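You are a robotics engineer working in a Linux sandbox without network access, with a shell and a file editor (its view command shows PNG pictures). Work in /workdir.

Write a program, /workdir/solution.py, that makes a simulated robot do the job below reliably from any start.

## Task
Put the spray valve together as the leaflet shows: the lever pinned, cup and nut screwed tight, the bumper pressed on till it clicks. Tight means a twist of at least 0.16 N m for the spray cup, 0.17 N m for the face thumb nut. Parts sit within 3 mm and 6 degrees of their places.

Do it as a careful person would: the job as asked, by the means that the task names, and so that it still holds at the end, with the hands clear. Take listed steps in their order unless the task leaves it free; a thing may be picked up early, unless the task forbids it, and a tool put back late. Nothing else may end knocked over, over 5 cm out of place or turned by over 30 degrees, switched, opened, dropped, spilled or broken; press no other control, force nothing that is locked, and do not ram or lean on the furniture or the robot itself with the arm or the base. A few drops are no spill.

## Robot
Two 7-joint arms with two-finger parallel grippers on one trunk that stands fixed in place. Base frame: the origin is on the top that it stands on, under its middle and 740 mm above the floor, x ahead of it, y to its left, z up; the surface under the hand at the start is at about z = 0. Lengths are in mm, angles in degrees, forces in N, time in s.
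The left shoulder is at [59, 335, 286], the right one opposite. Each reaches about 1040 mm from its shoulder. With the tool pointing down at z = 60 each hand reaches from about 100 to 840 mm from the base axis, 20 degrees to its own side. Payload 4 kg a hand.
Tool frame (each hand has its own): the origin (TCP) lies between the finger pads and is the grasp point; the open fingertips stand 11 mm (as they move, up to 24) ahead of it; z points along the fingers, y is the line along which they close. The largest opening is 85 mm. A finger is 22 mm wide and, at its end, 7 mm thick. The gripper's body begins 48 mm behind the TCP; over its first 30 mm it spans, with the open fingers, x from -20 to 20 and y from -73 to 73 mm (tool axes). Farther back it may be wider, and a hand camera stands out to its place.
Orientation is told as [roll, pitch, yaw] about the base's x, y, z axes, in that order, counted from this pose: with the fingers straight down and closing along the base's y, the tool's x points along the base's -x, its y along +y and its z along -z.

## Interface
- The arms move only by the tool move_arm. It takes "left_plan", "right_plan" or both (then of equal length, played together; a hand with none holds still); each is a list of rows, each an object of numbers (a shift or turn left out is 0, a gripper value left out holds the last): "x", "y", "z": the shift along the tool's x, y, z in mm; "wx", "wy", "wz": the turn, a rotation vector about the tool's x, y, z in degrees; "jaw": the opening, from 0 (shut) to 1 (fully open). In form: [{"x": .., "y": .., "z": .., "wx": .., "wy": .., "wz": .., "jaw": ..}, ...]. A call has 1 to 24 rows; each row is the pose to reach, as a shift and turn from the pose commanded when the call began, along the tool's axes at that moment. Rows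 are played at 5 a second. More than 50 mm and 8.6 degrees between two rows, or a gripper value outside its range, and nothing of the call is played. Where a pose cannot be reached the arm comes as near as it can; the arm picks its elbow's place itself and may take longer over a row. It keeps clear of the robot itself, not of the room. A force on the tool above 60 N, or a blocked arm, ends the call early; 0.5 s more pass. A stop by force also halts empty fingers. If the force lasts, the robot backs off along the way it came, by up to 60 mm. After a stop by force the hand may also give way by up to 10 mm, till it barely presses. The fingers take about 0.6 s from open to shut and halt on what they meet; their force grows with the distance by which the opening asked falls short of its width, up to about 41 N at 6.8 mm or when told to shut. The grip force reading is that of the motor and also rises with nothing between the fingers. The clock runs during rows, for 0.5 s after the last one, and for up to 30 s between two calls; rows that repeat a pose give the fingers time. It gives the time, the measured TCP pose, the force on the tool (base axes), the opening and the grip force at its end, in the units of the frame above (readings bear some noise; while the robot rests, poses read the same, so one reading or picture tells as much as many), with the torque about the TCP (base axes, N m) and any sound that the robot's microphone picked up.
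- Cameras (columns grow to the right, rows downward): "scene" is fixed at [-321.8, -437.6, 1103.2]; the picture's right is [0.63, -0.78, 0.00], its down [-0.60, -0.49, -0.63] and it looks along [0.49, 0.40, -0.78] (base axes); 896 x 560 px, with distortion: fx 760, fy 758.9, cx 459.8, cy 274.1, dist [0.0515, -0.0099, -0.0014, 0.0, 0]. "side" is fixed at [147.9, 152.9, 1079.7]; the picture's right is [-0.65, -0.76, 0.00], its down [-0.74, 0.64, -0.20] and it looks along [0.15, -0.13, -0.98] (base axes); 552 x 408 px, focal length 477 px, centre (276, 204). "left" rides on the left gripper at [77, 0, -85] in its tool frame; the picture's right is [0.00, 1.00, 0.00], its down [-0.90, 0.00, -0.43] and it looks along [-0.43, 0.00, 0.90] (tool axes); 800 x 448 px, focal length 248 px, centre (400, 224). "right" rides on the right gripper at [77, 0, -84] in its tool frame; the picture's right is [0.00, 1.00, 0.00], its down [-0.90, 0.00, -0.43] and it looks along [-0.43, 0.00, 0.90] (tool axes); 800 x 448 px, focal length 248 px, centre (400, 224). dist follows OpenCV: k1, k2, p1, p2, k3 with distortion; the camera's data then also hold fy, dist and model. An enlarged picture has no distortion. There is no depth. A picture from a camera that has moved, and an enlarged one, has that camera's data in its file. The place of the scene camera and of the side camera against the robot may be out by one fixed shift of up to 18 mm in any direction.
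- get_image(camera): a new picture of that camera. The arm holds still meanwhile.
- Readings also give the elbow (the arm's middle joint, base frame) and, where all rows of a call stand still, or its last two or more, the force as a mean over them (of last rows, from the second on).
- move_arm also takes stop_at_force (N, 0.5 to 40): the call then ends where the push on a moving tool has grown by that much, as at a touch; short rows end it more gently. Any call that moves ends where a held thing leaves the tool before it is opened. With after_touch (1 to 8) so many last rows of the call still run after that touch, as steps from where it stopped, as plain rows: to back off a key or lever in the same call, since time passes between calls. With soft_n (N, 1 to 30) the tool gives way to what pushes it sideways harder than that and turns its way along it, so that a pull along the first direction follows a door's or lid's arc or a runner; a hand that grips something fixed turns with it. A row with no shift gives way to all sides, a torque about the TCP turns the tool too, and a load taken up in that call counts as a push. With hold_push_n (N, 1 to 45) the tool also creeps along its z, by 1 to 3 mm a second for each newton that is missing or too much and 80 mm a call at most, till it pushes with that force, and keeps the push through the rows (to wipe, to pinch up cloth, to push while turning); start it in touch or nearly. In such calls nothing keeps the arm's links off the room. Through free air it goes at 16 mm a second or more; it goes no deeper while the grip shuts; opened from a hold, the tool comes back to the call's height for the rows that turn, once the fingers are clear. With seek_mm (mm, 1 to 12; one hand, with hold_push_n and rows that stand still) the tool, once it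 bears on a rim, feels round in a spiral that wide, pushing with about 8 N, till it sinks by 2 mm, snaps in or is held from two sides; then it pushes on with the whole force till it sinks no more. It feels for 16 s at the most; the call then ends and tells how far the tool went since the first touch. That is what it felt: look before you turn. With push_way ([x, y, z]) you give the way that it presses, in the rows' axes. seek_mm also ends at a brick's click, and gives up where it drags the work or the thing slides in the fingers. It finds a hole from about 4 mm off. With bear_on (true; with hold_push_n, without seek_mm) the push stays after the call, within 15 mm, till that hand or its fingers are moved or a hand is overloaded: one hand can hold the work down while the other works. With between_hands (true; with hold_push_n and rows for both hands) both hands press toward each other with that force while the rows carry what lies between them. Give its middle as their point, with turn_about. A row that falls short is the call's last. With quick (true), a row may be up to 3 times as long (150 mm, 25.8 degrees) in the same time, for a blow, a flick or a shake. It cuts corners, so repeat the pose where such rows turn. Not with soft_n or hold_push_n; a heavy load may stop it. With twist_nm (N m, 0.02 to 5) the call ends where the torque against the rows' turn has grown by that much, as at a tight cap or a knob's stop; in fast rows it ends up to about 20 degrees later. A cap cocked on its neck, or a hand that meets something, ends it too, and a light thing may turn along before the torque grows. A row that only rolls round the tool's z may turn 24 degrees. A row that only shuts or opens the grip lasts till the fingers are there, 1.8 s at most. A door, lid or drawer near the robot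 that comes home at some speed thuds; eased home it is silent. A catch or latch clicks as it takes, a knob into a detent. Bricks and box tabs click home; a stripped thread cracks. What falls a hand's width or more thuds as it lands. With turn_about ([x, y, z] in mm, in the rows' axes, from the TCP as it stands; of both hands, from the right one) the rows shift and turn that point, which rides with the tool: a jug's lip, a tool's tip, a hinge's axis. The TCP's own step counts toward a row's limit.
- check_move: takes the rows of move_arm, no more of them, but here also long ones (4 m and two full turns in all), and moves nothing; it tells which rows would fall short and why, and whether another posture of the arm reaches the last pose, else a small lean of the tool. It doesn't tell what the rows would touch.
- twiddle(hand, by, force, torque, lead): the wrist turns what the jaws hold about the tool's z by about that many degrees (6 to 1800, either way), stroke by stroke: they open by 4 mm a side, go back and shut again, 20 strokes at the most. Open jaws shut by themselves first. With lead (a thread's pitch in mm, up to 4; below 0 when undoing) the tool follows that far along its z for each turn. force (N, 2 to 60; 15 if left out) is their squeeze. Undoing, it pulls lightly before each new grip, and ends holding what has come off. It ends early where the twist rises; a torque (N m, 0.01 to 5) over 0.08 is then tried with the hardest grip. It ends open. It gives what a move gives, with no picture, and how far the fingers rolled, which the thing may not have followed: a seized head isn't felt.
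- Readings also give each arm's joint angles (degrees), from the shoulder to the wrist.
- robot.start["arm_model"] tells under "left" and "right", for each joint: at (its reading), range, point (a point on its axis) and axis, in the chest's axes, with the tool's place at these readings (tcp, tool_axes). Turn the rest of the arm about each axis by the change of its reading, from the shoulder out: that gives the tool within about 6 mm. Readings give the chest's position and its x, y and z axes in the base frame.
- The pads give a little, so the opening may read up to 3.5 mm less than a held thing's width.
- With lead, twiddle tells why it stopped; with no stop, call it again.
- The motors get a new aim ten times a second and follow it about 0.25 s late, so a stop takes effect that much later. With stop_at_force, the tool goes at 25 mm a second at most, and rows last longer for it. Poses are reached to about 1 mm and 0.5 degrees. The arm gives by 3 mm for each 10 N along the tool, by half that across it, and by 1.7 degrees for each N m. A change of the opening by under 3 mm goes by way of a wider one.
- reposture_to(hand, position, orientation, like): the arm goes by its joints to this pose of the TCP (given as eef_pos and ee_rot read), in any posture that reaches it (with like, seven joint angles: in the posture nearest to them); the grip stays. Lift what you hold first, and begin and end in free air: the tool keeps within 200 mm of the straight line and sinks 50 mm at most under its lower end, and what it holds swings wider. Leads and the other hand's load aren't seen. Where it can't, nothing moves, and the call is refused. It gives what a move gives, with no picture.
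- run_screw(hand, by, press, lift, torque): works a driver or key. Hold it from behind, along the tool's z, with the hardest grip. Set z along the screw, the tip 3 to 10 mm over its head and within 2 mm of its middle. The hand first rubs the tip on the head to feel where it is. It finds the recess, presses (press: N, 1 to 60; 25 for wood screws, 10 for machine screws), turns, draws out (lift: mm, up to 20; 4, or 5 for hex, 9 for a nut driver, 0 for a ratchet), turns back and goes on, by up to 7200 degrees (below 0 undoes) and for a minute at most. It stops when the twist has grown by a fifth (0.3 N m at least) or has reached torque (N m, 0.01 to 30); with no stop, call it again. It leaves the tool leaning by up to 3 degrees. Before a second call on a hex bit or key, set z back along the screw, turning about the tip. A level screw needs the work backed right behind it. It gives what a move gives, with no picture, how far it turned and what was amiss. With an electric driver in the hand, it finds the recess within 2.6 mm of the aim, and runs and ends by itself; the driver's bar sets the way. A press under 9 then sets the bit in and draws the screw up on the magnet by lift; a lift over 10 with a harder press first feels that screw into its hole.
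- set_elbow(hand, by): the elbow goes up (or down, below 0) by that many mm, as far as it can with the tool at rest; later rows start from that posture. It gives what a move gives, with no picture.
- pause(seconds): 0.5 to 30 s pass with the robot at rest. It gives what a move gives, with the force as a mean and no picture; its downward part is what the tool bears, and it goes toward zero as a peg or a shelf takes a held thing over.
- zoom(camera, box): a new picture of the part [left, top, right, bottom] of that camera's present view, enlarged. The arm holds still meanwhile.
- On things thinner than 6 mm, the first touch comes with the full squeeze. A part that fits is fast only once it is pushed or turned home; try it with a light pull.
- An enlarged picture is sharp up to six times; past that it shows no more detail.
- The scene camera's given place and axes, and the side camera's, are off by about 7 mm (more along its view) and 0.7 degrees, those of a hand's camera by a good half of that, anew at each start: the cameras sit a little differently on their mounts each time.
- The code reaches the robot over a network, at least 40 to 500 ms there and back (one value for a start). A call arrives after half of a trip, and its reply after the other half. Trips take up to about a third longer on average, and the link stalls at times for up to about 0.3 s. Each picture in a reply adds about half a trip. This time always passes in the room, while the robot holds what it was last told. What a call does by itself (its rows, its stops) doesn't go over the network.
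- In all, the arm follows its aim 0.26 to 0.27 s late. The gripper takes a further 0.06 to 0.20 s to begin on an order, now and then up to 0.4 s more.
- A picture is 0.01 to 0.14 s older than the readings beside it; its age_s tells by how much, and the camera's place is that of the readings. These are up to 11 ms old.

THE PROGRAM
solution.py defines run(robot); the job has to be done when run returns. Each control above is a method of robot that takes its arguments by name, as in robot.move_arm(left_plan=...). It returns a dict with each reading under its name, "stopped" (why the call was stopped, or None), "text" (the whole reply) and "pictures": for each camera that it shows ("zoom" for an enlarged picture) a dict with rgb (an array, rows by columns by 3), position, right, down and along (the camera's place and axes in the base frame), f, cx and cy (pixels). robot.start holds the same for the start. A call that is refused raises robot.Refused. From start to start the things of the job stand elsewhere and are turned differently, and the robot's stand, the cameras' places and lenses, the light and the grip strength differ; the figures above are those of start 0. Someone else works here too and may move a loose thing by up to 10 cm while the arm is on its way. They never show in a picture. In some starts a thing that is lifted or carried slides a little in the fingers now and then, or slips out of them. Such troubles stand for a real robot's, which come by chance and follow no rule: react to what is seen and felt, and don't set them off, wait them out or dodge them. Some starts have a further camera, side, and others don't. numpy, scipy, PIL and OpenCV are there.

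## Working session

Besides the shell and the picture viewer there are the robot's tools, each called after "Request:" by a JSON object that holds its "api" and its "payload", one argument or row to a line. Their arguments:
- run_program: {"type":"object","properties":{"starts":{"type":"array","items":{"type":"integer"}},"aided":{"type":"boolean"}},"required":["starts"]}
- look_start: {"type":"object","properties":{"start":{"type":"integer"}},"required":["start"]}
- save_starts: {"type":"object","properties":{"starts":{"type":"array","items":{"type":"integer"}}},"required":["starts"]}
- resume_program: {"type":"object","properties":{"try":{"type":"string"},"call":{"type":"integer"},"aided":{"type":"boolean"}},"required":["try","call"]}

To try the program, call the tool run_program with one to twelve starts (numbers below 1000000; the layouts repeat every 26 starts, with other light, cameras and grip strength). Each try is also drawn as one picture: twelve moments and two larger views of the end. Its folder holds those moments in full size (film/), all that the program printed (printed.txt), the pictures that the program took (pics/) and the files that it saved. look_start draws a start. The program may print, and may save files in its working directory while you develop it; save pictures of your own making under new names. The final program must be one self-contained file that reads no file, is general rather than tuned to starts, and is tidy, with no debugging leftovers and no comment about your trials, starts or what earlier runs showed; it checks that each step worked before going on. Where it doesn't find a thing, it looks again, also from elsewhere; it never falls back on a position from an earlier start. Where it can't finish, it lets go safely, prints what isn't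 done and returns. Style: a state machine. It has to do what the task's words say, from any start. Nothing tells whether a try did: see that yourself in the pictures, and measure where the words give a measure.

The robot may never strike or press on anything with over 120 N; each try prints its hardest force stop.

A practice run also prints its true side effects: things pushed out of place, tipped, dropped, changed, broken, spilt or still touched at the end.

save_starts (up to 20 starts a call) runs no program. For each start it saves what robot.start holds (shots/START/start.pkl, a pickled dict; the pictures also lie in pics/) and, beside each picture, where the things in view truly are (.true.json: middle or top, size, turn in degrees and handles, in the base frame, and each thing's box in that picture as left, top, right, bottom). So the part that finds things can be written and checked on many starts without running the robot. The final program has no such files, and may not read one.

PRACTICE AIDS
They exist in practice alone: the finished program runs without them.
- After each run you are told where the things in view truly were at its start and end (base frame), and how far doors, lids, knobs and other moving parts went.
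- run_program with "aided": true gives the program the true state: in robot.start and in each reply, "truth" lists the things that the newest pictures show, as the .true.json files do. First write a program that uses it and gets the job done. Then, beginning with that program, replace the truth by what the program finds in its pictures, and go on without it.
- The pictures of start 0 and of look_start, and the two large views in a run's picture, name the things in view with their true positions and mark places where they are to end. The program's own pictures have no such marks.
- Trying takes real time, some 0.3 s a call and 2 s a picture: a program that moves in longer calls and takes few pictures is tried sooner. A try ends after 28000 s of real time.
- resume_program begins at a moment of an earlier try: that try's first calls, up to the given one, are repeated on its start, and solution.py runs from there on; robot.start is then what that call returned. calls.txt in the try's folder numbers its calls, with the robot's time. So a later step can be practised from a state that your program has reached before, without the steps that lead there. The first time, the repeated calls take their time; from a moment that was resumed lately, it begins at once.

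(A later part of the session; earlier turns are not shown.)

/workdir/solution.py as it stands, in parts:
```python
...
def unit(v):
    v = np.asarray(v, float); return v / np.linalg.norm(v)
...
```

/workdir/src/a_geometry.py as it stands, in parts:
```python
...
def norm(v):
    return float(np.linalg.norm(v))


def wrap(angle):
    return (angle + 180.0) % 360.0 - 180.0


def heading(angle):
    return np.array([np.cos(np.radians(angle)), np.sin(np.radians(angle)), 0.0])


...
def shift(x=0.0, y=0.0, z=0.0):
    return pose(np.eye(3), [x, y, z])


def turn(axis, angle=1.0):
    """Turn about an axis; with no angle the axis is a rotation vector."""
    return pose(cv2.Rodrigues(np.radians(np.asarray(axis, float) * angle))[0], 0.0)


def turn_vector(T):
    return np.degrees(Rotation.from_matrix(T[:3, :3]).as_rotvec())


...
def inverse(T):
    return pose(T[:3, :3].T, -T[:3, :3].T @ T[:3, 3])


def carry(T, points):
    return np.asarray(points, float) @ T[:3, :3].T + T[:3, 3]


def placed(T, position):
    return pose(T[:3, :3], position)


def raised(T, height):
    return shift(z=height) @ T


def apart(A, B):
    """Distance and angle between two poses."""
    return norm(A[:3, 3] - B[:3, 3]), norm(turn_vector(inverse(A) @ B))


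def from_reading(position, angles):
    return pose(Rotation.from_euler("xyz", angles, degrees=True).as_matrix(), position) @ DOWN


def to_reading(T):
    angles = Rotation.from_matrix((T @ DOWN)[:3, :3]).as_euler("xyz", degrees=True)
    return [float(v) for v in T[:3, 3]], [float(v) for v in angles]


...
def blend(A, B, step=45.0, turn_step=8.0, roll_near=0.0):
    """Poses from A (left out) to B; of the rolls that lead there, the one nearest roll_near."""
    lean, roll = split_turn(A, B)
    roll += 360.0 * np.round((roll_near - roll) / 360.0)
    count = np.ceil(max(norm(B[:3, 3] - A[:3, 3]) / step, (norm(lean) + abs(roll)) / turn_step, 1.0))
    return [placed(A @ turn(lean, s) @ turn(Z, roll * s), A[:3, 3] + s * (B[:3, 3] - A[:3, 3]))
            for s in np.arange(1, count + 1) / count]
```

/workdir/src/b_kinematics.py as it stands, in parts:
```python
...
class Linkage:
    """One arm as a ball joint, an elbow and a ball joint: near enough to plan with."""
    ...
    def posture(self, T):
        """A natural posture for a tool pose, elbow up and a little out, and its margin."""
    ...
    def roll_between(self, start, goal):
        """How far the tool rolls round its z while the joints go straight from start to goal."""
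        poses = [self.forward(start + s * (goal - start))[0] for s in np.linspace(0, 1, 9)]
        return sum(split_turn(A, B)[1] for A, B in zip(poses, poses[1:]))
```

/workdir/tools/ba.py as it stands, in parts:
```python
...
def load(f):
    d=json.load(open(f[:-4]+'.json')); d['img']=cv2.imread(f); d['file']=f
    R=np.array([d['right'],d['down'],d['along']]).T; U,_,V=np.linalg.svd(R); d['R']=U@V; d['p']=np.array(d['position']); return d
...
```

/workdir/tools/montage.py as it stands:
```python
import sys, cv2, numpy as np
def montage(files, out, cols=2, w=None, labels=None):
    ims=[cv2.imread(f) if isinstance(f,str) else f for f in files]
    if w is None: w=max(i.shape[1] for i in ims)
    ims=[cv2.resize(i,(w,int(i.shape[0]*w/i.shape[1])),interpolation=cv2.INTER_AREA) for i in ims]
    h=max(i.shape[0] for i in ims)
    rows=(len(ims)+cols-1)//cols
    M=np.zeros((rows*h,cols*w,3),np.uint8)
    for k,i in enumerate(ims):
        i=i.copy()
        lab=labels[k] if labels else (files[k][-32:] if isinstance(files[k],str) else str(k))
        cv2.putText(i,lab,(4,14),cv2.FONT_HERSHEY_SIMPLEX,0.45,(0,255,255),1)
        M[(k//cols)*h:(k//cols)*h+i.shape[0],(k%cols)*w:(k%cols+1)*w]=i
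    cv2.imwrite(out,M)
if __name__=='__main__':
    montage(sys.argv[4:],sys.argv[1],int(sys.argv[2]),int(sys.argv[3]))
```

```bash
cd /workdir; cat runs/007_start0/pics/005_zoom.json; echo; cat runs/006_start0/printed.txt | cut -c1-420 | head -40; head -20 runs/006_start0/calls.txt | cut -c1-200
```

```text
{"position": [434.3, 150.4, 388.4], "right": [0.0002, 1.0, 0.0002], "down": [0.9023, -0.0003, 0.4311], "along": [0.4311, 0.0002, -0.9023], "f": 496.2, "cx": 402.0, "cy": 172.0, "age_s": 0.017}
go right [ 425. -330.  350.] err [-0.9 -2.1  0.7] [0.1 0.  0. ] F [0.0, -0.7, 0.4] w 85.4 0.0 t 1.6 q [-40.6, 11.8, -49.2, 89.5, 8.9, 82.7, 170.9]
go left [400. 300. 200.] err [-0.7  0.4  1. ] [ 0.  -0.1  0.1] F [0.1, -0.5, -0.5] w 85.3 0.0 t 3.0 q [-27.8, 16.2, -40.1, 113.5, 12.7, 54.5, 161.3]
pause 4.0 [399.4, 300.1, 200.9] [0.0, 0.0, 0.1] [-0.3, 0.1, -0.4] 85.3
pause 5.0 [399.4, 300.1, 201.0] [0.0, 0.0, 0.1] [-0.9, -0.7, 0.4] 85.3
pause 6.1 [399.4, 300.1, 201.0] [0.0, 0.0, 0.1] [0.8, -0.2, 1.0] 85.3
pause 7.1 [399.4, 300.1, 201.0] [0.0, 0.0, 0.1] [-0.6, -0.5, 0.1] 85.3
y0 7.9 [399.4, 300.1, 201.0] [0.0, 0.0, 0.1] [0.0, 0.3, -0.2] 85.3
y0 8.7 [399.4, 300.1, 201.0] [0.0, 0.0, 0.1] [0.1, -0.1, 0.3] 85.3
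y0.3 9.4 [399.4, 300.1, 201.0] [0.0, 0.0, 0.1] [-0.2, -0.4, 0.1] 85.3
y0.3 10.2 [399.4, 300.1, 201.0] [0.0, 0.0, 0.1] [0.4, -0.4, -0.4] 85.3
y0.3 11.0 [400.1, 300.8, 200.9] [0.0, 0.0, 0.1] [0.7, -0.3, 1.0] 85.3
y0.3 11.7 [399.6, 301.6, 199.6] [0.0, 0.0, 0.1] [0.0, 0.4, 0.5] 85.3
y-0.3 12.5 [399.6, 301.5, 201.0] [0.0, 0.0, 0.1] [-0.2, -0.4, -0.3] 85.3
y-0.3 13.3 [400.1, 300.7, 200.8] [0.0, 0.0, 0.0] [0.0, 0.4, 0.2] 85.3
y-0.3 14.0 [400.1, 300.7, 200.8] [0.0, 0.0, 0.1] [-0.5, -0.2, 0.4] 85.3
y1 14.8 [400.1, 300.7, 200.9] [0.0, 0.0, 0.1] [0.5, -0.4, -0.3] 85.3
y1 15.6 [400.2, 302.1, 200.6] [0.0, 0.0, 0.1] [-0.8, -0.3, 0.0] 85.3
y-1 16.3 [400.9, 301.2, 200.7] [0.0, 0.0, 0.0] [0.3, -0.5, -0.6] 85.3
y-1 17.1 [400.2, 300.6, 200.8] [0.0, 0.0, 0.0] [0.1, 0.8, 0.1] 85.3
y3 17.9 [400.0, 303.3, 200.4] [0.0, 0.0, 0.1] [0.0, -0.1, 0.1] 85.3
y-3 18.6 [399.7, 299.5, 200.7] [0.0, 0.0, 0.0] [0.4, -0.1, -0.4] 85.3
y10 19.4 [399.9, 309.7, 200.5] [0.0, 0.0, 0.1] [0.0, 0.2, -0.5] 85.3
y-10 20.1 [399.8, 299.6, 200.6] [0.1, 0.0, 0.0] [0.1, 0.5, -0.5] 85.3
pause 21.7 [399.9, 299.7, 200.7] [0.0, 0.0, 0.1] [-0.7, 0.3, -1.0] 85.3
z0.3 22.9 [399.9, 299.7, 200.7] [0.0, 0.0, 0.1] [0.4, -0.2, -0.1] 85.3
z0.3 24.0 [399.8, 299.9, 199.7] [0.0, 0.0, 0.0] [0.0, -0.3, 0.6] 85.3
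z0.3 25.2 [399.8, 299.9, 199.7] [0.0, 0.0, 0.1] [0.5, 1.0, 0.0] 85.3
z-0.3 26.4 [399.8, 299.9, 199.7] [0.0, 0.0, 0.1] [0.4, -0.7, -0.7] 85.3
z-0.3 27.5 [400.5, 300.3, 200.5] [0.0, 0.0, 0.1] [-0.2, -1.7, 0.6] 85.3
z-0.3 28.7 [400.5, 300.3, 200.5] [0.0, 0.0, 0.1] [0.1, 0.3, 0.3] 85.3
z1 29.9 [400.4, 300.2, 199.5] [0.0, 0.0, 0.0] [-0.3, -0.2, -1.5] 85.3
z1 31.0 [400.2, 300.2, 198.4] [0.0, 0.0, 0.0] [0.1, 0.7, 0.1] 85.3
z-1 32.2 [400.4, 300.3, 199.4] [0.0, 0.0, 0.1] [-0.1, -0.4, 0.4] 85.3
z-1 33.4 [400.2, 300.4, 200.4] [0.0, 0.0, 0.1] [0.0, 0.0, -0.6] 85.3
z3 34.5 [400.3, 300.2, 197.4] [0.0, 0.0, 0.0] [0.6, 0.0, -0.3] 85.3
z-3 35.7 [400.3, 300.2, 199.3] [0.0, 0.0, 0.1] [0.0, -0.3, -0.2] 85.3
z10 36.8 [400.1, 299.9, 189.6] [0.0, 0.0, 0.1] [-0.4, -0.4, 0.3] 85.3
z-10 38.0 [399.6, 300.5, 198.5] [0.0, 0.0, 0.1] [1.0, 0.3, 0.5] 85.3
pause 39.5 [399.6, 300.5, 198.5] [0.0, 0.0, 0.0] [-0.4, -0.3, 0.4] 85.3
go left [421. 144. 260.] err [-0.2 -0.2  1.8] [ 0.04 -0.22 -0.1 ] F [0.5, -1.1, 0.0] w 85.3 0.0 t 41.1 q [-6.3, 22.0, -46.6, 95.4, 17.1, 69.8, 152.9]
1 1.6 s move_arm
2 3.0 s move_arm
3 4.0 s pause
4 5.0 s pause
5 6.1 s pause
6 7.1 s pause
7 7.9 s move_arm
8 8.7 s move_arm
9 9.4 s move_arm
10 10.2 s move_arm
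11 11.0 s move_arm
12 11.7 s move_arm
13 12.5 s move_arm
14 13.3 s move_arm
15 14.0 s move_arm
16 14.8 s move_arm
17 15.6 s move_arm
18 16.3 s move_arm
19 17.1 s move_arm
20 17.9 s move_arm
```

```bash
cd /workdir
cat > src/c_camera.py <<'E'


# ----------------------------------------------------------------- cameras

MOUNT = shift(76.8, 0.0, -84.6) @ turn(Y, -25.5) @ turn(Z, 90.0)
FOCAL, WIDTH, HEIGHT = 248.1, 800, 448


class View:
    """A picture with the pose of its camera (x right, y down, z along)."""

    def __init__(self, picture, correction=np.eye(4)):
        axes = np.array([picture["right"], picture["down"], picture["along"]], float).T
        u, _, vt = np.linalg.svd(axes)
        self.given = pose(u @ vt, picture["position"])
        self.pose = self.given @ correction
        self.rgb = np.ascontiguousarray(picture["rgb"], dtype=np.uint8)
        self.focal = np.array([picture["f"], picture.get("fy", picture["f"])], float)
        self.centre = np.array([picture["cx"], picture["cy"]], float) - 0.5
        self.distortion = np.array(picture.get("dist") or np.zeros(5), float)
        self.size = np.array(self.rgb.shape[1::-1])
        self.tool, self.opening = None, None

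    @property
    def eye(self):
        return self.pose[:3, 3]

    def project(self, points):
        c = (np.asarray(points, float) - self.eye) @ self.pose[:3, :3]
        xy = c[..., :2] / np.maximum(c[..., 2:], 1e-3)
        if self.distortion.any():
            k1, k2, p1, p2, k3 = self.distortion
            x, y = np.moveaxis(np.clip(xy, -1.5, 1.5), -1, 0)
            r = x * x + y * y
            gain = 1 + r * (k1 + r * (k2 + r * k3))
            xy = np.stack([x * gain + 2 * p1 * x * y + p2 * (r + 2 * x * x),
                           y * gain + p1 * (r + 2 * y * y) + 2 * p2 * x * y], -1)
        return xy * self.focal + self.centre

    def rays(self, pixels):
        xy = (np.asarray(pixels, float) - self.centre) / self.focal
        return unit(np.concatenate([xy, np.ones_like(xy[..., :1])], -1) @ self.pose[:3, :3].T)

    def on_level(self, pixels, height):
        rays = self.rays(pixels)
        return self.eye + rays * ((height - self.eye[2]) / np.minimum(rays[..., 2:], -1e-3))

    def contains(self, pixels, border=2.0):
        return np.all((pixels >= border) & (pixels <= self.size - 1 - border), -1)


def sample(image, pixels):
    """The image's values at pixels (an array of any shape by 2)."""
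    flat = np.clip(pixels, -1e4, 1e4).reshape(-1, 2).astype(np.float32)
    count = len(flat)
    grid = np.zeros((-(-max(count, 1) // 1024) * 1024, 2), np.float32)
    grid[:count] = flat
    values = cv2.remap(image, grid.reshape(-1, 1024, 2), None, cv2.INTER_LINEAR, borderMode=cv2.BORDER_REPLICATE)
    return values.reshape(len(grid), -1)[:count].reshape(pixels.shape[:-1] + image.shape[2:])


def aimed(eye, target, side):
    """The tool pose that puts its camera at eye, looking at target, the camera toward side."""
    along = unit(np.asarray(target, float) - eye)
    right = unit(np.cross(along, side))
    return pose(np.stack([right, np.cross(along, right), along], 1), eye) @ inverse(MOUNT)
E
cat > src/e_hand.py <<'E'


# ------------------------------------------------------------------- hands

class Trouble(Exception):
    """A step did not go as planned."""


FULL_OPENING = 85.0


def tip_reach(opening):
    """How far the fingertips stand ahead of the TCP."""
    return 24.3 - 57.15 + np.sqrt(57.15 ** 2 - (opening / 2 - 5.6) ** 2)


class Link:
    """The line to the robot; it keeps the newest readings."""

    def __init__(self, robot):
        self.robot = robot
        self.readings = dict(robot.start)

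    def call(self, name, **arguments):
        reply = getattr(self.robot, name)(**arguments)
        if name != "check_move":
            self.readings.update(reply)
        return reply


class Hand:
    def __init__(self, link, side):
        self.link, self.side = link, side
        start = link.robot.start
        self.linkage = Linkage(start["arm_model"][side], np.array(start["chest position"]), side)
        self.correction = np.eye(4)
        self.bias = np.zeros(3)
        self.aim = self.reading
        self.note_bias(View(start["pictures"][side]))

    def read(self, name):
        return self.link.readings[self.side + "_" + name]

    @property
    def reading(self):
        return from_reading(self.read("eef_pos"), self.read("ee_rot"))

    @property
    def pose(self):
        return shift(*self.bias) @ self.reading

    @property
    def joints(self):
        return np.array(self.read("joint angles"), float)

    @property
    def opening(self):
        return float(self.read("gripper_width"))

    @property
    def force(self):
        return np.array(self.read("contact_force"), float)

    def note_bias(self, view):
        """A picture tells the tool's place more exactly than the pose reading does."""
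        bias = (view.given @ inverse(MOUNT))[:3, 3] - self.reading[:3, 3]
        if norm(bias) < 2.5:
            self.bias = bias

    # -- moving

    def rows(self, poses, opening=None):
        rows = []
        for T in poses:
            step = inverse(self.aim) @ shift(*-self.bias) @ T
            row = dict(zip(("x", "y", "z", "wx", "wy", "wz"), map(float, [*step[:3, 3], *turn_vector(step)])))
            if opening is not None:
                row["jaw"] = float(np.clip(opening / FULL_OPENING, 0.0, 1.0))
            rows.append(row)
        return rows

    @property
    def goal(self):
        """The pose that the hand was last told to take."""
        return shift(*self.bias) @ self.aim

    def play(self, poses, opening=None, **options):
        """Go through the poses; the reply of the last call, which may have been stopped."""
        for first in range(0, len(poses), 24):
            batch = poses[first:first + 24]
            reply = self.link.call("move_arm", **{self.side + "_plan": self.rows(batch, opening)}, **options)
            self.aim = shift(*-self.bias) @ batch[-1]
            distance, angle = apart(self.aim, self.reading)
            yielding = "hold_push_n" in options or "soft_n" in options
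            if reply["stopped"] or yielding or distance > 12.0 or angle > 5.0:
                self.aim = self.reading
            if reply["stopped"]:
                break
        return reply

    def line(self, T, step=45.0, opening=None, **options):
        return self.play(blend(self.goal, T, step, min(8.0, step)), opening, **options)

    def slide(self, vector, step=45.0, opening=None, **options):
        return self.line(shift(*vector) @ self.goal, step, opening, **options)

    def set_fingers(self, opening, rows=2):
        return self.play([self.goal] * rows, opening)

    def settle(self, T, across=Z, within=0.3):
        """Come to T in free air and trim what is left of the error across a direction."""
        self.line(T, 15.0)
        for _ in range(4):
            error = T[:3, 3] - self.pose[:3, 3]
            error -= across * (error @ across)
            if norm(error) <= within:
                break
            self.slide(0.7 * error)

    def work(self, name, **arguments):
        """A control that moves the hand by itself."""
        reply = self.link.call(name, hand=self.side, **arguments)
        self.aim = self.reading
        return reply

    def can_play(self, poses):
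        keep = np.unique(np.linspace(0, len(poses) - 1, min(len(poses), 24)).round().astype(int))
        try:
            reply = self.link.call("check_move", **{self.side + "_plan": self.rows([poses[i] for i in keep])})
        except self.link.robot.Refused:
            return False
        return not reply[self.side + " hand would fall short"]

    def route(self, T, height):
        """Up to the height, across with the roll that suits the wrist, and down to T."""
        start = self.goal
        top = raised(start, max(0.0, height - start[2, 3]))
        over = raised(T, max(0.0, height - T[2, 3]))
        here, there = self.joints, self.linkage.posture(T)[0]
        roll = 0.0
        if there is not None:
            if here[1] < 0:
                here = wrap(here * [1, -1, 1, 1, 1, 1, 1] + [180, 0, 180, 0, 0, 0, 0])
            roll = self.linkage.roll_between(here, there)
        legs = [blend(start, top), blend(top, over, roll_near=roll), blend(over, T)]
        return [leg if max(apart(begin, leg[-1])) > 1e-3 else [] for leg, begin in zip(legs, (start, top, over))]

    def travel(self, T, height, opening=None):
        up, across, down = self.route(T, height)
        path = up + across + down + [T]
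        if self.can_play(path):
            self.play(path, opening)
        else:
            if up:
                self.play(up, opening)
            self.reposture((up + across + [T])[len(up + across) - 1], T)
            self.play(down + [T], opening)
        distance, angle = apart(self.pose, T)
        if distance > 6.0 or angle > 3.0:
            raise Trouble("the %s hand fell short of its goal" % self.side)

    def reposture(self, T, toward):
        position, orientation = to_reading(T)
        like = self.linkage.posture(toward)[0]
        wish = {} if like is None else {"like": [float(q) for q in like]}
        try:
            self.work("reposture_to", position=position, orientation=orientation, **wish)
        except self.link.robot.Refused:
            raise Trouble("the %s hand finds no way to its goal" % self.side)

    # -- looking

    def look(self, point=None, radius=None):
        """A picture of this hand's camera, enlarged to hold a ball of that radius round the point."""
        if point is None:
            picture = self.link.call("get_image", camera=self.side)["pictures"][self.side]
        else:
            c = carry(inverse(self.pose @ MOUNT @ self.correction), point)
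            half = np.clip(FOCAL * radius * norm(c) / max(c[2], 1.0) ** 2, HEIGHT / 12, HEIGHT / 2)
            half = np.array([half * WIDTH / HEIGHT, half])
            middle = np.array([WIDTH, HEIGHT]) / 2
            middle = np.clip(middle + FOCAL * c[:2] / max(c[2], 1.0), half, 2 * middle - half)
            box = [int(round(v)) for v in (*(middle - half), *(middle + half))]
            picture = self.link.call("zoom", camera=self.side, box=box)["pictures"]["zoom"]
        view = View(picture, self.correction)
        self.note_bias(view)
        view.tool, view.opening = view.given @ inverse(MOUNT), self.opening
        return view
E
cat > tools/dev.py <<'E'


# ---- development aids (not part of the final program)
import time as _time
np.set_printoptions(suppress=True, precision=2, linewidth=220)
TRUTH = {}
_plain_call = Link.call
_count = [0]
VERBOSE = [True]


def _note_truth(reply):
    for t in reply.get("truth") or []:
        name = t["name"].split()[-1]
        if name == "tray":
            name = "trayL" if t["size"][2] > 15 else "trayR"
        TRUTH[name] = t


def _logged_call(self, name, **arguments):
    t0 = _time.time()
    _count[0] += 1
    try:
        reply = _plain_call(self, name, **arguments)
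    except self.robot.Refused as e:
        print("#%d %s REFUSED %s" % (_count[0], name, e))
        raise
    _note_truth(reply)
    side = arguments.get("hand") or arguments.get("camera") or ("left" if "left_plan" in arguments else "right")
    opts = {k: v for k, v in arguments.items() if not k.endswith("_plan") and k not in ("hand", "camera", "like", "box")}
    if name == "check_move":
        if reply[side + " hand would fall short"]:
            print("#%d check %s: %s" % (_count[0], side, reply["text"][:400].replace("\n", " | ")))
    elif name in ("get_image", "zoom"):
        if VERBOSE[0]: print("#%d %s %s" % (_count[0], name, side))
    elif VERBOSE[0] or reply["stopped"]:
        if side not in ("left", "right"): side = "left"
        r = self.readings
        n = len(arguments.get(side + "_plan", []))
        print("#%d %s %s%s %s p=%s r=%s F=%s M=%s w=%.1f g=%.0f q=%s t=%.0f (%.1fs)%s" % (
            _count[0], name.replace("move_arm", "mv"), side[0], n or "", opts or "", r[side + "_eef_pos"], r[side + "_ee_rot"], r[side + "_contact_force"], r[side + "_torque"],
            r[side + "_gripper_width"], r[side + "_grasp_force"], [int(q) for q in r[side + "_joint angles"]], r["time_s"], _time.time() - t0,
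            " STOP: %s" % reply["stopped"] if reply["stopped"] else ""))
        known = ("time_s", "left_", "right_", "chest", "left joints", "right joints", "truth")
        extra = [l for l in reply["text"].split("\n") if l.strip() and not l.startswith(known)]
        if extra: print("    TEXT:", " | ".join(extra)[:700])
    return reply


Link.call = _logged_call


def truth(name):
    return np.array(TRUTH[name]["centre"], float)


def body_truth():
    t = TRUTH["body"]
    return shift(t["centre"][0], t["centre"][1], 0) @ turn(Z, t["yaw"])


def tell(link, *names):
    link.call("get_image", camera="scene")
    B = body_truth()
    for n in names:
        t = TRUTH[n]
        print("TRUTH", n, t["centre"], "in body", carry(inverse(B), t["centre"]), "yaw", t["yaw"], "tilt", t["tilt"], t["foot_top_z"])


HE0 = {'left': np.array([-0.33, 1.55, 2.1, -0.04, -0.30, 0.0]), 'right': np.array([2.64, -5.3, -2.0, 0.04, 0.02, 0.16])}


def setup(robot, he=HE0):
    link = Link(robot)
    _note_truth(robot.start)
    hands = Hand(link, "left"), Hand(link, "right")
    if he:
        for h in hands:
            h.correction = placed(turn(he[h.side][3:]), he[h.side][:3])
    return (link, *hands)


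def down(position, camera, lean=0.0, toward=None):
    """Tool down with the camera toward a bearing; lean: the hand's back tips toward a bearing (default: the camera's)."""
    T = turn(Z, camera + 180.0) @ DOWN
    toward = camera if toward is None else toward
    return placed(turn(heading(toward + 90.0), lean) @ T, position)
E
cat > tools/mk.sh <<'E'
#!/bin/bash
# usage: mk.sh experiment.py  -> solution.py made of src + dev + experiment
cd /workdir; cat src/[a-z]_*.py tools/dev.py "$@" > solution.py; python -m py_compile solution.py
E
chmod +x tools/mk.sh
cat > tmp/t.py <<'E'
import pickle,glob,re
exec(''.join(open(f).read() for f in sorted(glob.glob('src/[a-z]_*.py')))+open('tools/dev.py').read())
print(MOUNT)
d=pickle.load(open('shots/0/start.pkl','rb'))
for s in range(13):
    d=pickle.load(open(f'shots/{s}/start.pkl','rb'))
    for h in('left','right'):
        T=from_reading(d[h+'_eef_pos'],d[h+'_ee_rot']); v=View(d['pictures'][h]); D=inverse(T)@v.given@inverse(MOUNT)
        print(s,h,D[:3,3],turn_vector(D),end=' ')
    print()
L={h:Linkage(d['arm_model'][h],np.array(d['chest position']),h) for h in('left','right')}
print(down([0,0,0],0,30))
def lever(B,al):
    # tool z = body +y ; camera toward the eye
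    dirn=np.array([np.sin(np.radians(al)),0,-np.cos(np.radians(al))])
    p=np.array([37,-16,157])+90*dirn; x=-dirn; z=Y
    return B@pose(np.stack([x,np.cross(z,x),z],1),p)
for th in(15,0,-15,-30,-45):
  for xb in(250,300,350,400):
    print(th,xb,end=': ')
    for yb in(-150,-100,-50,0,50,100,150,200):
        B=shift(xb,yb,0)@turn(Z,th)
        m=[L['right'].posture(lever(B,al))[1] for al in(30,60,100)]
        print('%4d%4d%4d |'%tuple(m),end='')
    print()
E
python tmp/t.py
```

```text
[[  0.    -0.9   -0.43  76.8 ]
 [  1.     0.     0.     0.  ]
 [  0.    -0.43   0.9  -84.6 ]
 [  0.     0.     0.     1.  ]]
0 left [ 0.    0.18 -0.2 ] [-0.    0.    0.01] 0 right [-0.9  0.   0.4] [-0.02 -0.    0.02] 
1 left [-0.14  0.18 -0.14] [-0.07 -0.03  0.02] 1 right [0.5  0.79 0.51] [-0.08  0.03  0.02] 
2 left [ 0.42  0.22 -0.08] [-0.    0.04 -0.06] 2 right [0.83 0.55 0.13] [-0.01  0.02 -0.1 ] 
3 left [ 0.27  0.12 -0.02] [-0.02 -0.02  0.01] 3 right [-0.65 -0.15  0.06] [ 0.05 -0.    0.02] 
4 left [0.08 0.   0.17] [-0.11  0.15  0.05] 4 right [ 0.02 -1.05  0.21] [-0.1   0.08  0.07] 
5 left [0.25 0.15 0.04] [-0.08  0.03 -0.1 ] 5 right [0.27 0.44 0.77] [-0.05  0.08 -0.03] 
6 left [0.23 0.22 0.02] [ 0.07  0.09 -0.01] 6 right [0.81 1.07 0.4 ] [ 0.05  0.08 -0.03] 
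7 left [ 0.01  0.11 -0.19] [ 0.01  0.01 -0.16] 7 right [-0.39  0.41  0.11] [ 0.    0.01 -0.07] 
8 left [-0.17  0.02 -0.16] [-0.08 -0.05 -0.08] 8 right [-0.74  0.74  0.28] [-0.03  0.01 -0.04] 
9 left [ 0.1  0.1 -0.1] [ 0.03  0.   -0.04] 9 right [ 0.24 -0.76  0.15] [-0.02 -0.04 -0.01] 
10 left [-0.03  0.09  0.06] [ 0.02  0.04 -0.02] 10 right [0.49 1.1  0.29] [0.03 0.09 0.  ] 
11 left [ 0.2  -0.04 -0.01] [ 0.08  0.07 -0.05] 11 right [0.81 0.43 0.5 ] [ 0.08  0.07 -0.03] 
12 left [-0.03  0.23 -0.03] [-0.06 -0.02 -0.03] 12 right [-0.86  0.59  0.24] [-0.09 -0.04 -0.05] 
[[ 0.87 -0.   -0.5   0.  ]
 [-0.   -1.    0.    0.  ]
 [-0.5   0.   -0.87  0.  ]
 [ 0.    0.    0.    1.  ]]
15 250:   22  35  33 |  26  34  31 |  29  33  31 |  31  33  31 |  31  35  33 |  30  38  36 |  28  41  40 |  25  42  44 |
15 300:   15  33  31 |  18  35  34 |  20  37  36 |  22  38  37 |  22  39  39 |  21  40  40 |  19  41  42 |  16  39  44 |
15 350:   15  29  27 |  16  32  30 |  12  34  33 |  13  36  35 |  13  36  37 |  12  35  39 |  10  33  41 |   8  30  43 |
15 400:   15  25  23 |  13  27  27 |  10  27  30 |   8  27  32 |   6  27  35 |   4  26  37 |   1  24  40 |   3  21  42 |
0 250:   23  25  22 |  20  22  19 |  18  20  17 |  18  19  16 |  18  20  17 |  20  22  19 |  24  25  23 |  28  30  27 |
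0 300:   27  33  30 |  27  30  27 |  26  28  26 |  25  28  25 |  26  28  26 |  28  30  28 |  31  33  31 |  35  37  35 |
0 350:   20  37  35 |  24  39  37 |  28  37  35 |  30  37  35 |  31  37  35 |  31  39  37 |  30  41  40 |  27  43  44 |
0 400:   13  34  32 |  16  36  35 |  19  38  38 |  21  39  40 |  22  41  41 |  22  42  43 |  21  43  45 |  19  42  47 |
-15 250:   13  14  11 |   9  10   6 |   7   7   3 |   6   6   2 |   6   6   2 |   9   8   4 |  12  12   7 |  11  16  12 |
-15 300:   19  21  18 |  15  17  14 |  13  14  11 |  12  13  10 |  13  14  10 |  15  15  12 |  18  18  15 |  20  23  19 |
-15 350:   26  28  26 |  22  24  22 |  20  22  20 |  19  21  18 |  20  22  19 |  22  23  20 |  25  26  23 |  28  30  27 |
-15 400:   28  36  34 |  30  33  31 |  28  31  28 |  27  30  27 |  28  30  28 |  29  31  29 |  32  34  32 |  34  38  35 |
-30 250:    4   4   0 |   0   0  -5 |  -1  -3 -10 |  -2  -5 -12 |  -1  -4 -11 |   1  -1  -8 |   6   2  -3 |   7   8   2 |
-30 300:    8   9   5 |   5   5   0 |   2   2  -2 |   2   0  -4 |   3   1  -4 |   5   3  -1 |  10   7   2 |  11  12   7 |
-30 350:   14  15  12 |  10  11   7 |   8   8   4 |   7   7   3 |   8   8   3 |  11  10   5 |  14  12   9 |  15  14  14 |
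-30 400:   20  22  19 |  16  18  15 |  15  16  12 |  14  15  11 |  15  15  12 |  15  17  13 |  15  20  16 |  18  23  21 |
-45 250:   -1  -3 -10 |  -5  -8 -17 |  -6 -11 -23 | -12 -12 -25 |  -3 -21 -21 |   1  -5 -14 |   7  -1  -7 |   8   7   0 |
-45 300:    0  -1  -7 |  -3  -5 -13 |  -4  -8 -17 |  -4  -8 -18 | -11  -6 -15 |  -4  -9 -11 |   8   0  -4 |   5   9   2 |
-45 350:    3   2  -1 |   0   0  -6 |   0  -3  -9 |   0  -3 -10 |   2  -1  -8 |   0   1  -4 |   3   4   0 |   1  10   7 |
-45 400:    8   8   4 |   5   5   0 |   4   3  -2 |   4   2  -2 |   7   4  -1 |  10   7   1 |  12  11   6 |  12  12  12 |
```

```bash
cd /workdir
cat >> tools/dev.py <<'E'


_plain_setup = setup


def setup(robot, he=HE0):
    if "arm_model" not in robot.start or "left" not in robot.start.get("pictures", {}):
        import pickle
        first = pickle.load(open("/workdir/shots/0/start.pkl", "rb"))
        merged = dict(robot.start)
        merged.setdefault("arm_model", first["arm_model"])
        merged["pictures"] = {c: robot.get_image(camera=c)["pictures"][c] for c in ("left", "right")}
        robot.start = merged
    return _plain_setup(robot, he)
E
cat > exp/e1.py <<'E'

def run(robot):
    link, L, R = setup(robot)
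    B = shift(420.8, 144.2, 0) @ turn(Z, 163)
    L.travel(down([400, 520, 330], 270), 330)
    G = B @ down([0, 0, 150], 0)
    R.travel(raised(G, 80), 300, 55)
    R.line(G, 20)
    R.set_fingers(0, 4)
    R.slide([0, 0, 40], 10)
    B2 = shift(330, 130, 0)
    G2 = B2 @ down([0, 0, 150], 0)
    R.travel(raised(G2, 40), 190)
    R.line(raised(G2, -1), 8)
    R.set_fingers(55, 3)
    R.slide([0, 0, 100])
    tell(link, "body")
    R.look(carry(B2, [15, 0, 170]), 40)
    R.travel(down([330, -250, 330], 0), 300)
    # ring
    c = truth("ring")
    P = down([0, 0, 0], 0, 32, 90)
    grip = np.array([c[0], c[1] + 39.5, 14.5])
    P = placed(P, grip - P[:3, 2] * (24.3 - 3.5))
    L.travel(P @ shift(z=-40), 250, 11)
    L.look(grip, 50)
    L.settle(P @ shift(z=-8), P[:3, 2])
    L.line(P, 4)
    L.look(grip, 30)
    L.set_fingers(0, 4)
    held = inverse(L.pose) @ shift(c[0], c[1], 14.5)
    L.slide([0, 0, 30], 10)
    L.look(carry(L.pose @ held, [0, 0, 0]), 50)
    at = lambda x, z: B2 @ shift(x, 0, z) @ inverse(held)
    L.travel(at(14, 200), 260)
    R.travel(aimed(carry(B2, [0, -200, 260]), carry(B2, [0, 0, 120]), -Z), 330)
    R.look(carry(B2, [0, 0, 190]), 80)
    tell(link, "ring")
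    L.line(at(14, 100), 15, stop_at_force=6)
    R.look(carry(B2, [0, 0, 120]), 80)
    L.line(at(0, 40), 15, stop_at_force=6)
    L.line(at(0, 15), 5, stop_at_force=4)
    R.look(carry(B2, [0, 0, 40]), 70)
    tell(link, "ring")
    L.slide([0, 0, 1.5])
    L.set_fingers(9, 3)
    L.line(L.goal @ shift(z=-15), 4)
    R.look(carry(B2, [0, 0, 40]), 70)
    tell(link, "ring", "body")
    L.line(L.goal @ shift(z=-80))
E
tools/mk.sh exp/e1.py
```

```text
(no output)
```

Request:
{"api": "run_program", "payload": {
  "starts": [0],
  "aided": true
}}

```text
start 0: the program crashed; ended at 0 s after 1 calls; force stops 0; side effects: none; picture: runs/010_start0/film.png
truly, at the start (base frame, mm): spray valve body middle [421.0, 144.0, 90.0], turned 163.0 degrees; hold-open ring middle [414.0, 519.0, 15.0], turned -91.0 degrees; valve cartridge middle [291.0, 403.0, 19.0], turned -1.0 degrees; squeeze lever middle [358.0, -79.0, 20.0], turned -90.0 degrees; pivot pin middle [299.0, 510.0, 18.0], turned -91.0 degrees; mesh strainer middle [502.0, 287.0, 7.0], turned 71.0 degrees; flow restrictor middle [541.0, 225.0, 5.0], turned 80.0 degrees; face gasket middle [380.0, -190.0, 15.0], turned -90.0 degrees; spray face middle [261.0, 35.0, 6.0], turned -53.0 degrees; spray cup middle [274.0, -230.0, 27.0], turned -7.0 degrees; face thumb nut middle [490.0, -33.0, 12.0], turned -107.0 degrees; rubber bumper middle [510.0, 381.0, 15.0], turned -46.0 degrees; spray valve leaflet middle [672.0, 149.0, 133.0], turned -90.0 degrees; grey parts tray middle [390.0, -135.0, 7.0], turned -90.0 degrees; grey parts tray middle [383.0, 459.0, 9.0], turned -91.0 degrees
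truly, at the end (base frame, mm): spray valve body middle [421.0, 144.0, 90.0], turned 163.0 degrees; hold-open ring middle [414.0, 519.0, 15.0], turned -91.0 degrees; valve cartridge middle [291.0, 403.0, 19.0], turned -1.0 degrees; squeeze lever middle [358.0, -79.0, 20.0], turned -90.0 degrees; pivot pin middle [299.0, 510.0, 18.0], turned -91.0 degrees; mesh strainer middle [502.0, 287.0, 7.0], turned 71.0 degrees; flow restrictor middle [541.0, 225.0, 5.0], turned 80.0 degrees; face gasket middle [380.0, -190.0, 15.0], turned -90.0 degrees; spray face middle [261.0, 35.0, 6.0], turned -53.0 degrees; spray cup middle [274.0, -230.0, 27.0], turned -7.0 degrees; face thumb nut middle [490.0, -33.0, 12.0], turned -107.0 degrees; rubber bumper middle [510.0, 381.0, 15.0], turned -46.0 degrees; spray valve leaflet middle [672.0, 149.0, 133.0], turned -90.0 degrees; grey parts tray middle [390.0, -135.0, 7.0], turned -90.0 degrees; grey parts tray middle [383.0, 459.0, 9.0], turned -91.0 degrees
Traceback (most recent call last):
  File "solution.py", line 539, in run
    L.travel(down([400, 520, 330], 270), 330)
    ~~~~~~~~^^^^^^^^^^^^^^^^^^^^^^^^^^^^^^^^^
  File "solution.py", line 396, in travel
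    if self.can_play(path):
       ~~~~~~~~~~~~~^^^^^^
  File "solution.py", line 374, in can_play
    reply = self.link.call("check_move", **{self.side + "_plan": self.rows([poses[i] for i in keep])})
  File "solution.py", line 465, in _logged_call
    if reply[side + " hand would fall short"]:
       ~~~~~^^^^^^^^^^^^^^^^^^^^^^^^^^^^^^^^^
KeyError: 'left hand would fall short'
```

```bash
cd /workdir; grep -i "short" runs/009_start0/printed.txt | cut -c1-600 | head -8; sed -i 's/return not reply\[self.side + " hand would fall short"\]/return self.side + " hand would fall short" not in reply/' src/e_hand.py; sed -i 's/if reply\[side + " hand would fall short"\]:/if side + " hand would fall short" in reply:/' tools/dev.py; tools/mk.sh exp/e1.py
```

```text
0.42403340339660645 left [174. 292.  30.] dict_keys(['stopped', 'text', 'left hand would fall short', 'truth', 'pictures']) left hand would fall short: row 2 (row 2: joint 4 at its end (1 is at the shoulder); short by 157.0 mm and 0.0 degrees; no clear posture reaches the last pose from here; it does with the tool turned by [-21.0, 21.0, 0.0] degrees about the base axes)
0.5883996486663818 right [174. 292.  30.] dict_keys(['stopped', 'text', 'right hand would fall short', 'truth', 'pictures']) right hand would fall short: row 1, 2 (row 1: the arm would meet the other arm; short by 109.0 mm and 14.0 degrees; no clear posture reaches the last pose from here; it does with the tool turned by [0.0, 15.0, 0.0] degrees about the base axes)
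0.43638038635253906 left [ -5. 287.  30.] dict_keys(['stopped', 'text', 'left hand would fall short', 'truth', 'pictures']) left hand would fall short: row 2 (row 2: the arm would meet the robot's body; short by 269.0 mm and 0.0 degrees; no clear posture reaches the last pose from here)
0.596947193145752 right [ -5. 287.  30.] dict_keys(['stopped', 'text', 'right hand would fall short', 'truth', 'pictures']) right hand would fall short: row 1, 2 (row 1: the arm would meet the other arm; short by 38.0 mm and 4.0 degrees; no clear posture reaches the last pose from here)
0.3974781036376953 left [108. 220.  30.] dict_keys(['stopped', 'text', 'left hand would fall short', 'truth', 'pictures']) left hand would fall short: row 2 (row 2: joint 4 at its end (1 is at the shoulder); short by 153.0 mm and 0.0 degrees; no clear posture reaches the last pose from here; it does with the tool turned by [21.0, 21.0, 0.0] degrees about the base axes)
0.41259121894836426 right [108. 220.  30.] dict_keys(['stopped', 'text', 'right hand would fall short', 'truth', 'pictures']) right hand would fall short: row 1 (row 1: the arm would meet the robot's body; short by 10.0 mm and 1.0 degrees; another posture of the arm reaches the last pose)
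```

Request:
{"api": "run_program", "payload": {
  "starts": [0],
  "aided": true
}}

```text
start 0: the program ran to its end; ended at 59 s after 43 calls; force stops 0; side effects: none; picture: runs/011_start0/film.png
truly, at the start (base frame, mm): spray valve body middle [421.0, 144.0, 90.0], turned 163.0 degrees; hold-open ring middle [414.0, 519.0, 15.0], turned -91.0 degrees; valve cartridge middle [291.0, 403.0, 19.0], turned -1.0 degrees; squeeze lever middle [358.0, -79.0, 20.0], turned -90.0 degrees; pivot pin middle [299.0, 510.0, 18.0], turned -91.0 degrees; mesh strainer middle [502.0, 287.0, 7.0], turned 71.0 degrees; flow restrictor middle [541.0, 225.0, 5.0], turned 80.0 degrees; face gasket middle [380.0, -190.0, 15.0], turned -90.0 degrees; spray face middle [261.0, 35.0, 6.0], turned -53.0 degrees; spray cup middle [274.0, -230.0, 27.0], turned -7.0 degrees; face thumb nut middle [490.0, -33.0, 12.0], turned -107.0 degrees; rubber bumper middle [510.0, 381.0, 15.0], turned -46.0 degrees; spray valve leaflet middle [672.0, 149.0, 133.0], turned -90.0 degrees; grey parts tray middle [390.0, -135.0, 7.0], turned -90.0 degrees; grey parts tray middle [383.0, 459.0, 9.0], turned -91.0 degrees
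truly, at the end (base frame, mm): spray valve body middle [329.0, 126.0, 90.0], turned 0.0 degrees; hold-open ring middle [414.0, 517.0, 15.0], turned -90.0 degrees; valve cartridge middle [291.0, 403.0, 19.0], turned -1.0 degrees; squeeze lever middle [358.0, -79.0, 20.0], turned -90.0 degrees; pivot pin middle [299.0, 510.0, 18.0], turned -91.0 degrees; mesh strainer middle [502.0, 287.0, 7.0], turned 71.0 degrees; flow restrictor middle [541.0, 225.0, 5.0], turned 80.0 degrees; face gasket middle [380.0, -190.0, 15.0], turned -90.0 degrees; spray face middle [261.0, 35.0, 6.0], turned -53.0 degrees; spray cup middle [274.0, -230.0, 27.0], turned -7.0 degrees; face thumb nut middle [490.0, -33.0, 12.0], turned -107.0 degrees; rubber bumper middle [510.0, 381.0, 15.0], turned -46.0 degrees; grey parts tray middle [383.0, 459.0, 9.0], turned -91.0 degrees; grey parts tray middle [390.0, -135.0, 7.0], turned -90.0 degrees; spray valve leaflet middle [672.0, 149.0, 133.0], turned -90.0 degrees
far: 1
#25 zoom left
#27 mv l16  p=[345.1, 180.2, 219.4] r=[31.9, -0.1, -180.0] F=[0.0, -0.4, 0.4] M=[-0.02, 0.03, 0.02] w=0.0 g=32 q=[-17, 9, -15, 125, -37, 53, 26] t=40 (3.4s)
    TEXT: stops so far: 1
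#29 mv r19  p=[334.5, 37.9, 226.8] r=[0.3, -29.4, 89.9] F=[0.1, -0.1, -0.2] M=[0.05, 0.01, 0.0] w=54.6 g=0 q=[38, 14, 1, 114, -38, 39, -99] t=45 (3.9s)
    TEXT: stops so far: 1
#30 zoom right
#31 get_image scene
TRUTH ring [414.0, 517.0, 15.0] in body [ 85. 391.  15.] yaw -90.0 tilt 0 [12.0, 17.0]
#32 mv l7 {'stop_at_force': 6} p=[345.2, 181.7, 119.4] r=[31.9, 0.0, -179.9] F=[0.7, 0.5, 0.2] M=[0.0, -0.03, 0.01] w=0.0 g=31 q=[-18, 24, -19, 133, -48, 32, 44] t=50 (4.8s)
    TEXT: stops so far: 1
#33 zoom right
#34 mv l5 {'stop_at_force': 6} p=[331.5, 181.6, 61.0] r=[31.9, 0.0, -179.9] F=[0.8, 0.4, -0.2] M=[0.0, 0.01, -0.01] w=0.0 g=31 q=[-24, 37, -28, 138, -62, 16, 62] t=53 (2.8s)
    TEXT: stops so far: 1
#35 mv l5 {'stop_at_force': 4} p=[330.7, 181.4, 41.6] r=[31.9, 0.0, -180.0] F=[-0.7, 1.2, 2.4] M=[0.03, 0.01, -0.01] w=0.0 g=32 q=[-27, 43, -33, 139, -69, 10, 71] t=54 (2.5s) STOP: stopped in row 5 (left hand): the force on the tool changed by as much as was asked; the commanded pose now lies on the row's line, as far along as the tool got
    TEXT: stops so far: 1 | stopped in row 5 (left hand): the force on the tool changed by as much as was asked; the commanded pose now lies on the row's line, as far along as the tool got
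#36 zoom right
#37 get_image scene
TRUTH ring [414.0, 517.0, 15.0] in body [ 85. 391.  15.] yaw -90.0 tilt 0 [12.0, 17.0]
#38 mv l1  p=[331.9, 181.3, 42.8] r=[31.9, 0.0, -179.9] F=[-0.4, 0.2, 0.2] M=[0.02, 0.04, -0.02] w=0.0 g=31 q=[-27, 43, -32, 138, -68, 10, 70] t=55 (0.9s)
    TEXT: stops so far: 1
#39 mv l3  p=[331.9, 181.1, 43.6] r=[31.9, 0.0, -179.9] F=[-0.7, -0.3, 2.6] M=[0.0, 0.02, -0.02] w=9.8 g=0 q=[-27, 43, -32, 138, -68, 11, 70] t=57 (1.3s)
    TEXT: stops so far: 1
#40 mv l4  p=[331.3, 189.3, 55.0] r=[31.9, 0.0, -179.9] F=[-0.4, 0.0, -0.7] M=[-0.03, -0.09, 0.03] w=9.8 g=0 q=[-25, 38, -27, 138, -63, 16, 65] t=58 (1.3s)
    TEXT: stops so far: 1
#41 zoom right
#42 get_image scene
TRUTH ring [414.0, 517.0, 15.0] in body [ 85. 391.  15.] yaw -90.0 tilt 0 [12.0, 17.0]
TRUTH body [329.0, 126.0, 90.0] in body [ 0.  0. 90.] yaw 0.0 tilt 0 [0.0, 180.0]
#43 mv l2  p=[332.6, 231.6, 123.0] r=[31.8, 0.2, -179.8] F=[0.5, 0.7, 0.2] M=[-0.01, -0.02, 0.03] w=9.8 g=0 q=[-25, 23, -14, 134, -44, 38, 50] t=59 (1.1s)
    TEXT: stops so far: 1
```

```bash
cd /workdir; head -45 runs/011_start0/printed.txt | cut -c1-330; python tools/montage.py tmp/m.png 3 600 runs/011_start0/pics/*_zoom.png
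```

```text
#2 mv l14  p=[399.8, 520.9, 330.6] r=[-0.2, 0.0, 90.1] F=[0.6, 0.1, -0.2] M=[0.01, 0.0, -0.03] w=85.3 g=0 q=[-41, 11, -15, 89, 3, 79, 116] t=4 (2.6s)
#4 mv r11  p=[420.9, 143.4, 231.9] r=[0.0, 0.0, -16.9] F=[0.1, -0.3, 0.0] M=[-0.01, 0.0, 0.01] w=55.5 g=0 q=[36, 47, -39, 56, 28, 84, 94] t=6 (2.3s)
#5 mv r4  p=[420.0, 143.2, 150.8] r=[0.0, 0.0, -16.9] F=[-0.5, -0.6, 0.1] M=[-0.05, -0.03, 0.02] w=55.5 g=0 q=[36, 51, -37, 64, 29, 72, 92] t=8 (1.8s)
#6 mv r4  p=[420.8, 144.2, 150.9] r=[0.2, 0.0, -17.1] F=[1.8, 3.0, 0.2] M=[-0.28, -0.02, -0.22] w=29.9 g=41 q=[35, 51, -37, 64, 29, 72, 91] t=10 (2.3s)
#7 mv r4  p=[412.4, 140.4, 152.6] r=[-2.0, 1.3, -17.0] F=[-6.0, -5.0, -7.8] M=[0.01, -0.28, -0.16] w=29.9 g=41 q=[36, 52, -37, 63, 28, 75, 92] t=11 (3.1s) STOP: stopped in row 4 (right hand): the arm was blocked; the commanded pose is now the measured one
    TEXT: stops so far: 1 | stopped in row 4 (right hand): the arm was blocked; the commanded pose is now the measured one
#9 mv r23  p=[331.3, 129.2, 192.6] r=[0.7, -0.4, -180.0] F=[0.3, -0.1, -24.2] M=[0.05, -0.03, -0.02] w=29.9 g=41 q=[59, 36, 0, 76, 0, 67, -59] t=18 (11.6s)
    TEXT: stops so far: 1
#10 mv r6  p=[330.5, 129.3, 153.1] r=[0.7, -0.3, 180.0] F=[-0.9, -1.1, -21.5] M=[0.06, -0.04, -0.02] w=29.9 g=41 q=[59, 38, 0, 80, 0, 61, -59] t=19 (3.6s)
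    TEXT: stops so far: 1
#11 mv r3  p=[330.4, 129.0, 151.1] r=[0.0, -0.2, 180.0] F=[0.0, -1.0, -0.5] M=[0.05, -0.02, 0.0] w=54.6 g=0 q=[59, 38, 0, 81, 0, 60, -59] t=22 (2.0s)
    TEXT: stops so far: 1
#12 mv r3  p=[332.2, 130.4, 253.3] r=[-0.2, -0.1, 180.0] F=[0.3, -0.4, 0.0] M=[0.02, 0.02, -0.02] w=54.6 g=0 q=[58, 33, 0, 70, 0, 76, -59] t=23 (1.2s)
    TEXT: stops so far: 1
#13 get_image scene
TRUTH body [329.0, 126.0, 90.0] in body [ 0.  0. 90.] yaw 0.0 tilt 0 [0.0, 180.0]
#14 zoom right
#16 mv r12  p=[332.2, -251.7, 332.5] r=[-0.2, -0.1, 179.9] F=[0.1, -0.4, 0.6] M=[-0.01, 0.0, 0.01] w=54.6 g=0 q=[28, -3, 12, 105, 0, 78, -16] t=26 (2.4s)
    TEXT: stops so far: 1
#18 mv l22  p=[412.1, 590.9, 66.0] r=[32.0, 0.0, -179.9] F=[0.0, 0.4, 0.2] M=[0.01, 0.0, 0.01] w=11.3 g=0 q=[-49, 51, 2, 83, -22, 72, 62] t=31 (3.8s)
    TEXT: stops so far: 1
#19 zoom left
#20 mv l3  p=[413.9, 575.1, 40.4] r=[31.9, 0.0, -180.0] F=[1.4, 0.3, -0.5] M=[0.05, 0.01, 0.01] w=11.3 g=0 q=[-48, 52, 1, 86, -23, 68, 63] t=32 (1.0s)
    TEXT: stops so far: 1
#21 mv l2  p=[414.1, 569.5, 33.1] r=[31.9, 0.0, -179.9] F=[-0.4, 0.3, 0.5] M=[0.02, 0.03, 0.01] w=11.3 g=0 q=[-48, 53, 1, 87, -23, 66, 63] t=33 (0.7s)
    TEXT: stops so far: 1
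#22 zoom left
#23 mv l4  p=[414.5, 569.5, 33.4] r=[31.9, 0.0, -179.9] F=[-0.6, 0.6, 1.4] M=[0.02, -0.01, 0.02] w=0.0 g=32 q=[-48, 53, 1, 87, -23, 66, 63] t=35 (2.5s)
    TEXT: stops so far: 1
#24 mv l3  p=[414.4, 570.6, 62.3] r=[31.8, 0.0, -179.9] F=[-0.2, -0.2, 0.5] M=[-0.01, -0.01, 0.0] w=0.0 g=31 q=[-48, 50, 1, 87, -22, 69, 62] t=36 (1.6s)
    TEXT: stops so far: 1
#25 zoom left
#27 mv l16  p=[345.1, 180.2, 219.4] r=[31.9, -0.1, -180.0] F=[0.0, -0.4, 0.4] M=[-0.02, 0.03, 0.02] w=0.0 g=32 q=[-17, 9, -15, 125, -37, 53, 26] t=40 (3.4s)
    TEXT: stops so far: 1
#29 mv r19  p=[334.5, 37.9, 226.8] r=[0.3, -29.4, 89.9] F=[0.1, -0.1, -0.2] M=[0.05, 0.01, 0.0] w=54.6 g=0 q=[38, 14, 1, 114, -38, 39, -99] t=45 (3.9s)
    TEXT: stops so far: 1
#30 zoom right
#31 get_image scene
TRUTH ring [414.0, 517.0, 15.0] in body [ 85. 391.  15.] yaw -90.0 tilt 0 [12.0, 17.0]
#32 mv l7 {'stop_at_force': 6} p=[345.2, 181.7, 119.4] r=[31.9, 0.0, -179.9] F=[0.7, 0.5, 0.2] M=[0.0, -0.03, 0.01] w=0.0 g=31 q=[-18, 24, -19, 133, -48, 32, 44] t=50 (4.8s)
    TEXT: stops so far: 1
#33 zoom right
#34 mv l5 {'stop_at_force': 6} p=[331.5, 181.6, 61.0] r=[31.9, 0.0, -179.9] F=[0.8, 0.4, -0.2] M=[0.0, 0.01, -0.01] w=0.0 g=31 q=[-24, 37, -28, 138, -62, 16, 62] t=53 (2.8s)
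    TEXT: stops so far: 1
#35 mv l5 {'stop_at_force': 4} p=[330.7, 181.4, 41.6] r=[31.9, 0.0, -180.0] F=[-0.7, 1.2, 2.4] M=[0.03, 0.01, -0.01] w=0.0 g=32 q=[-27, 43, -33, 139, -69, 10, 71] t=54 (2.5s) STOP: stopped in row 5 (left hand): the force on the tool changed by as much as was asked; the commanded pose now lies on the row's line, as far along as t
```

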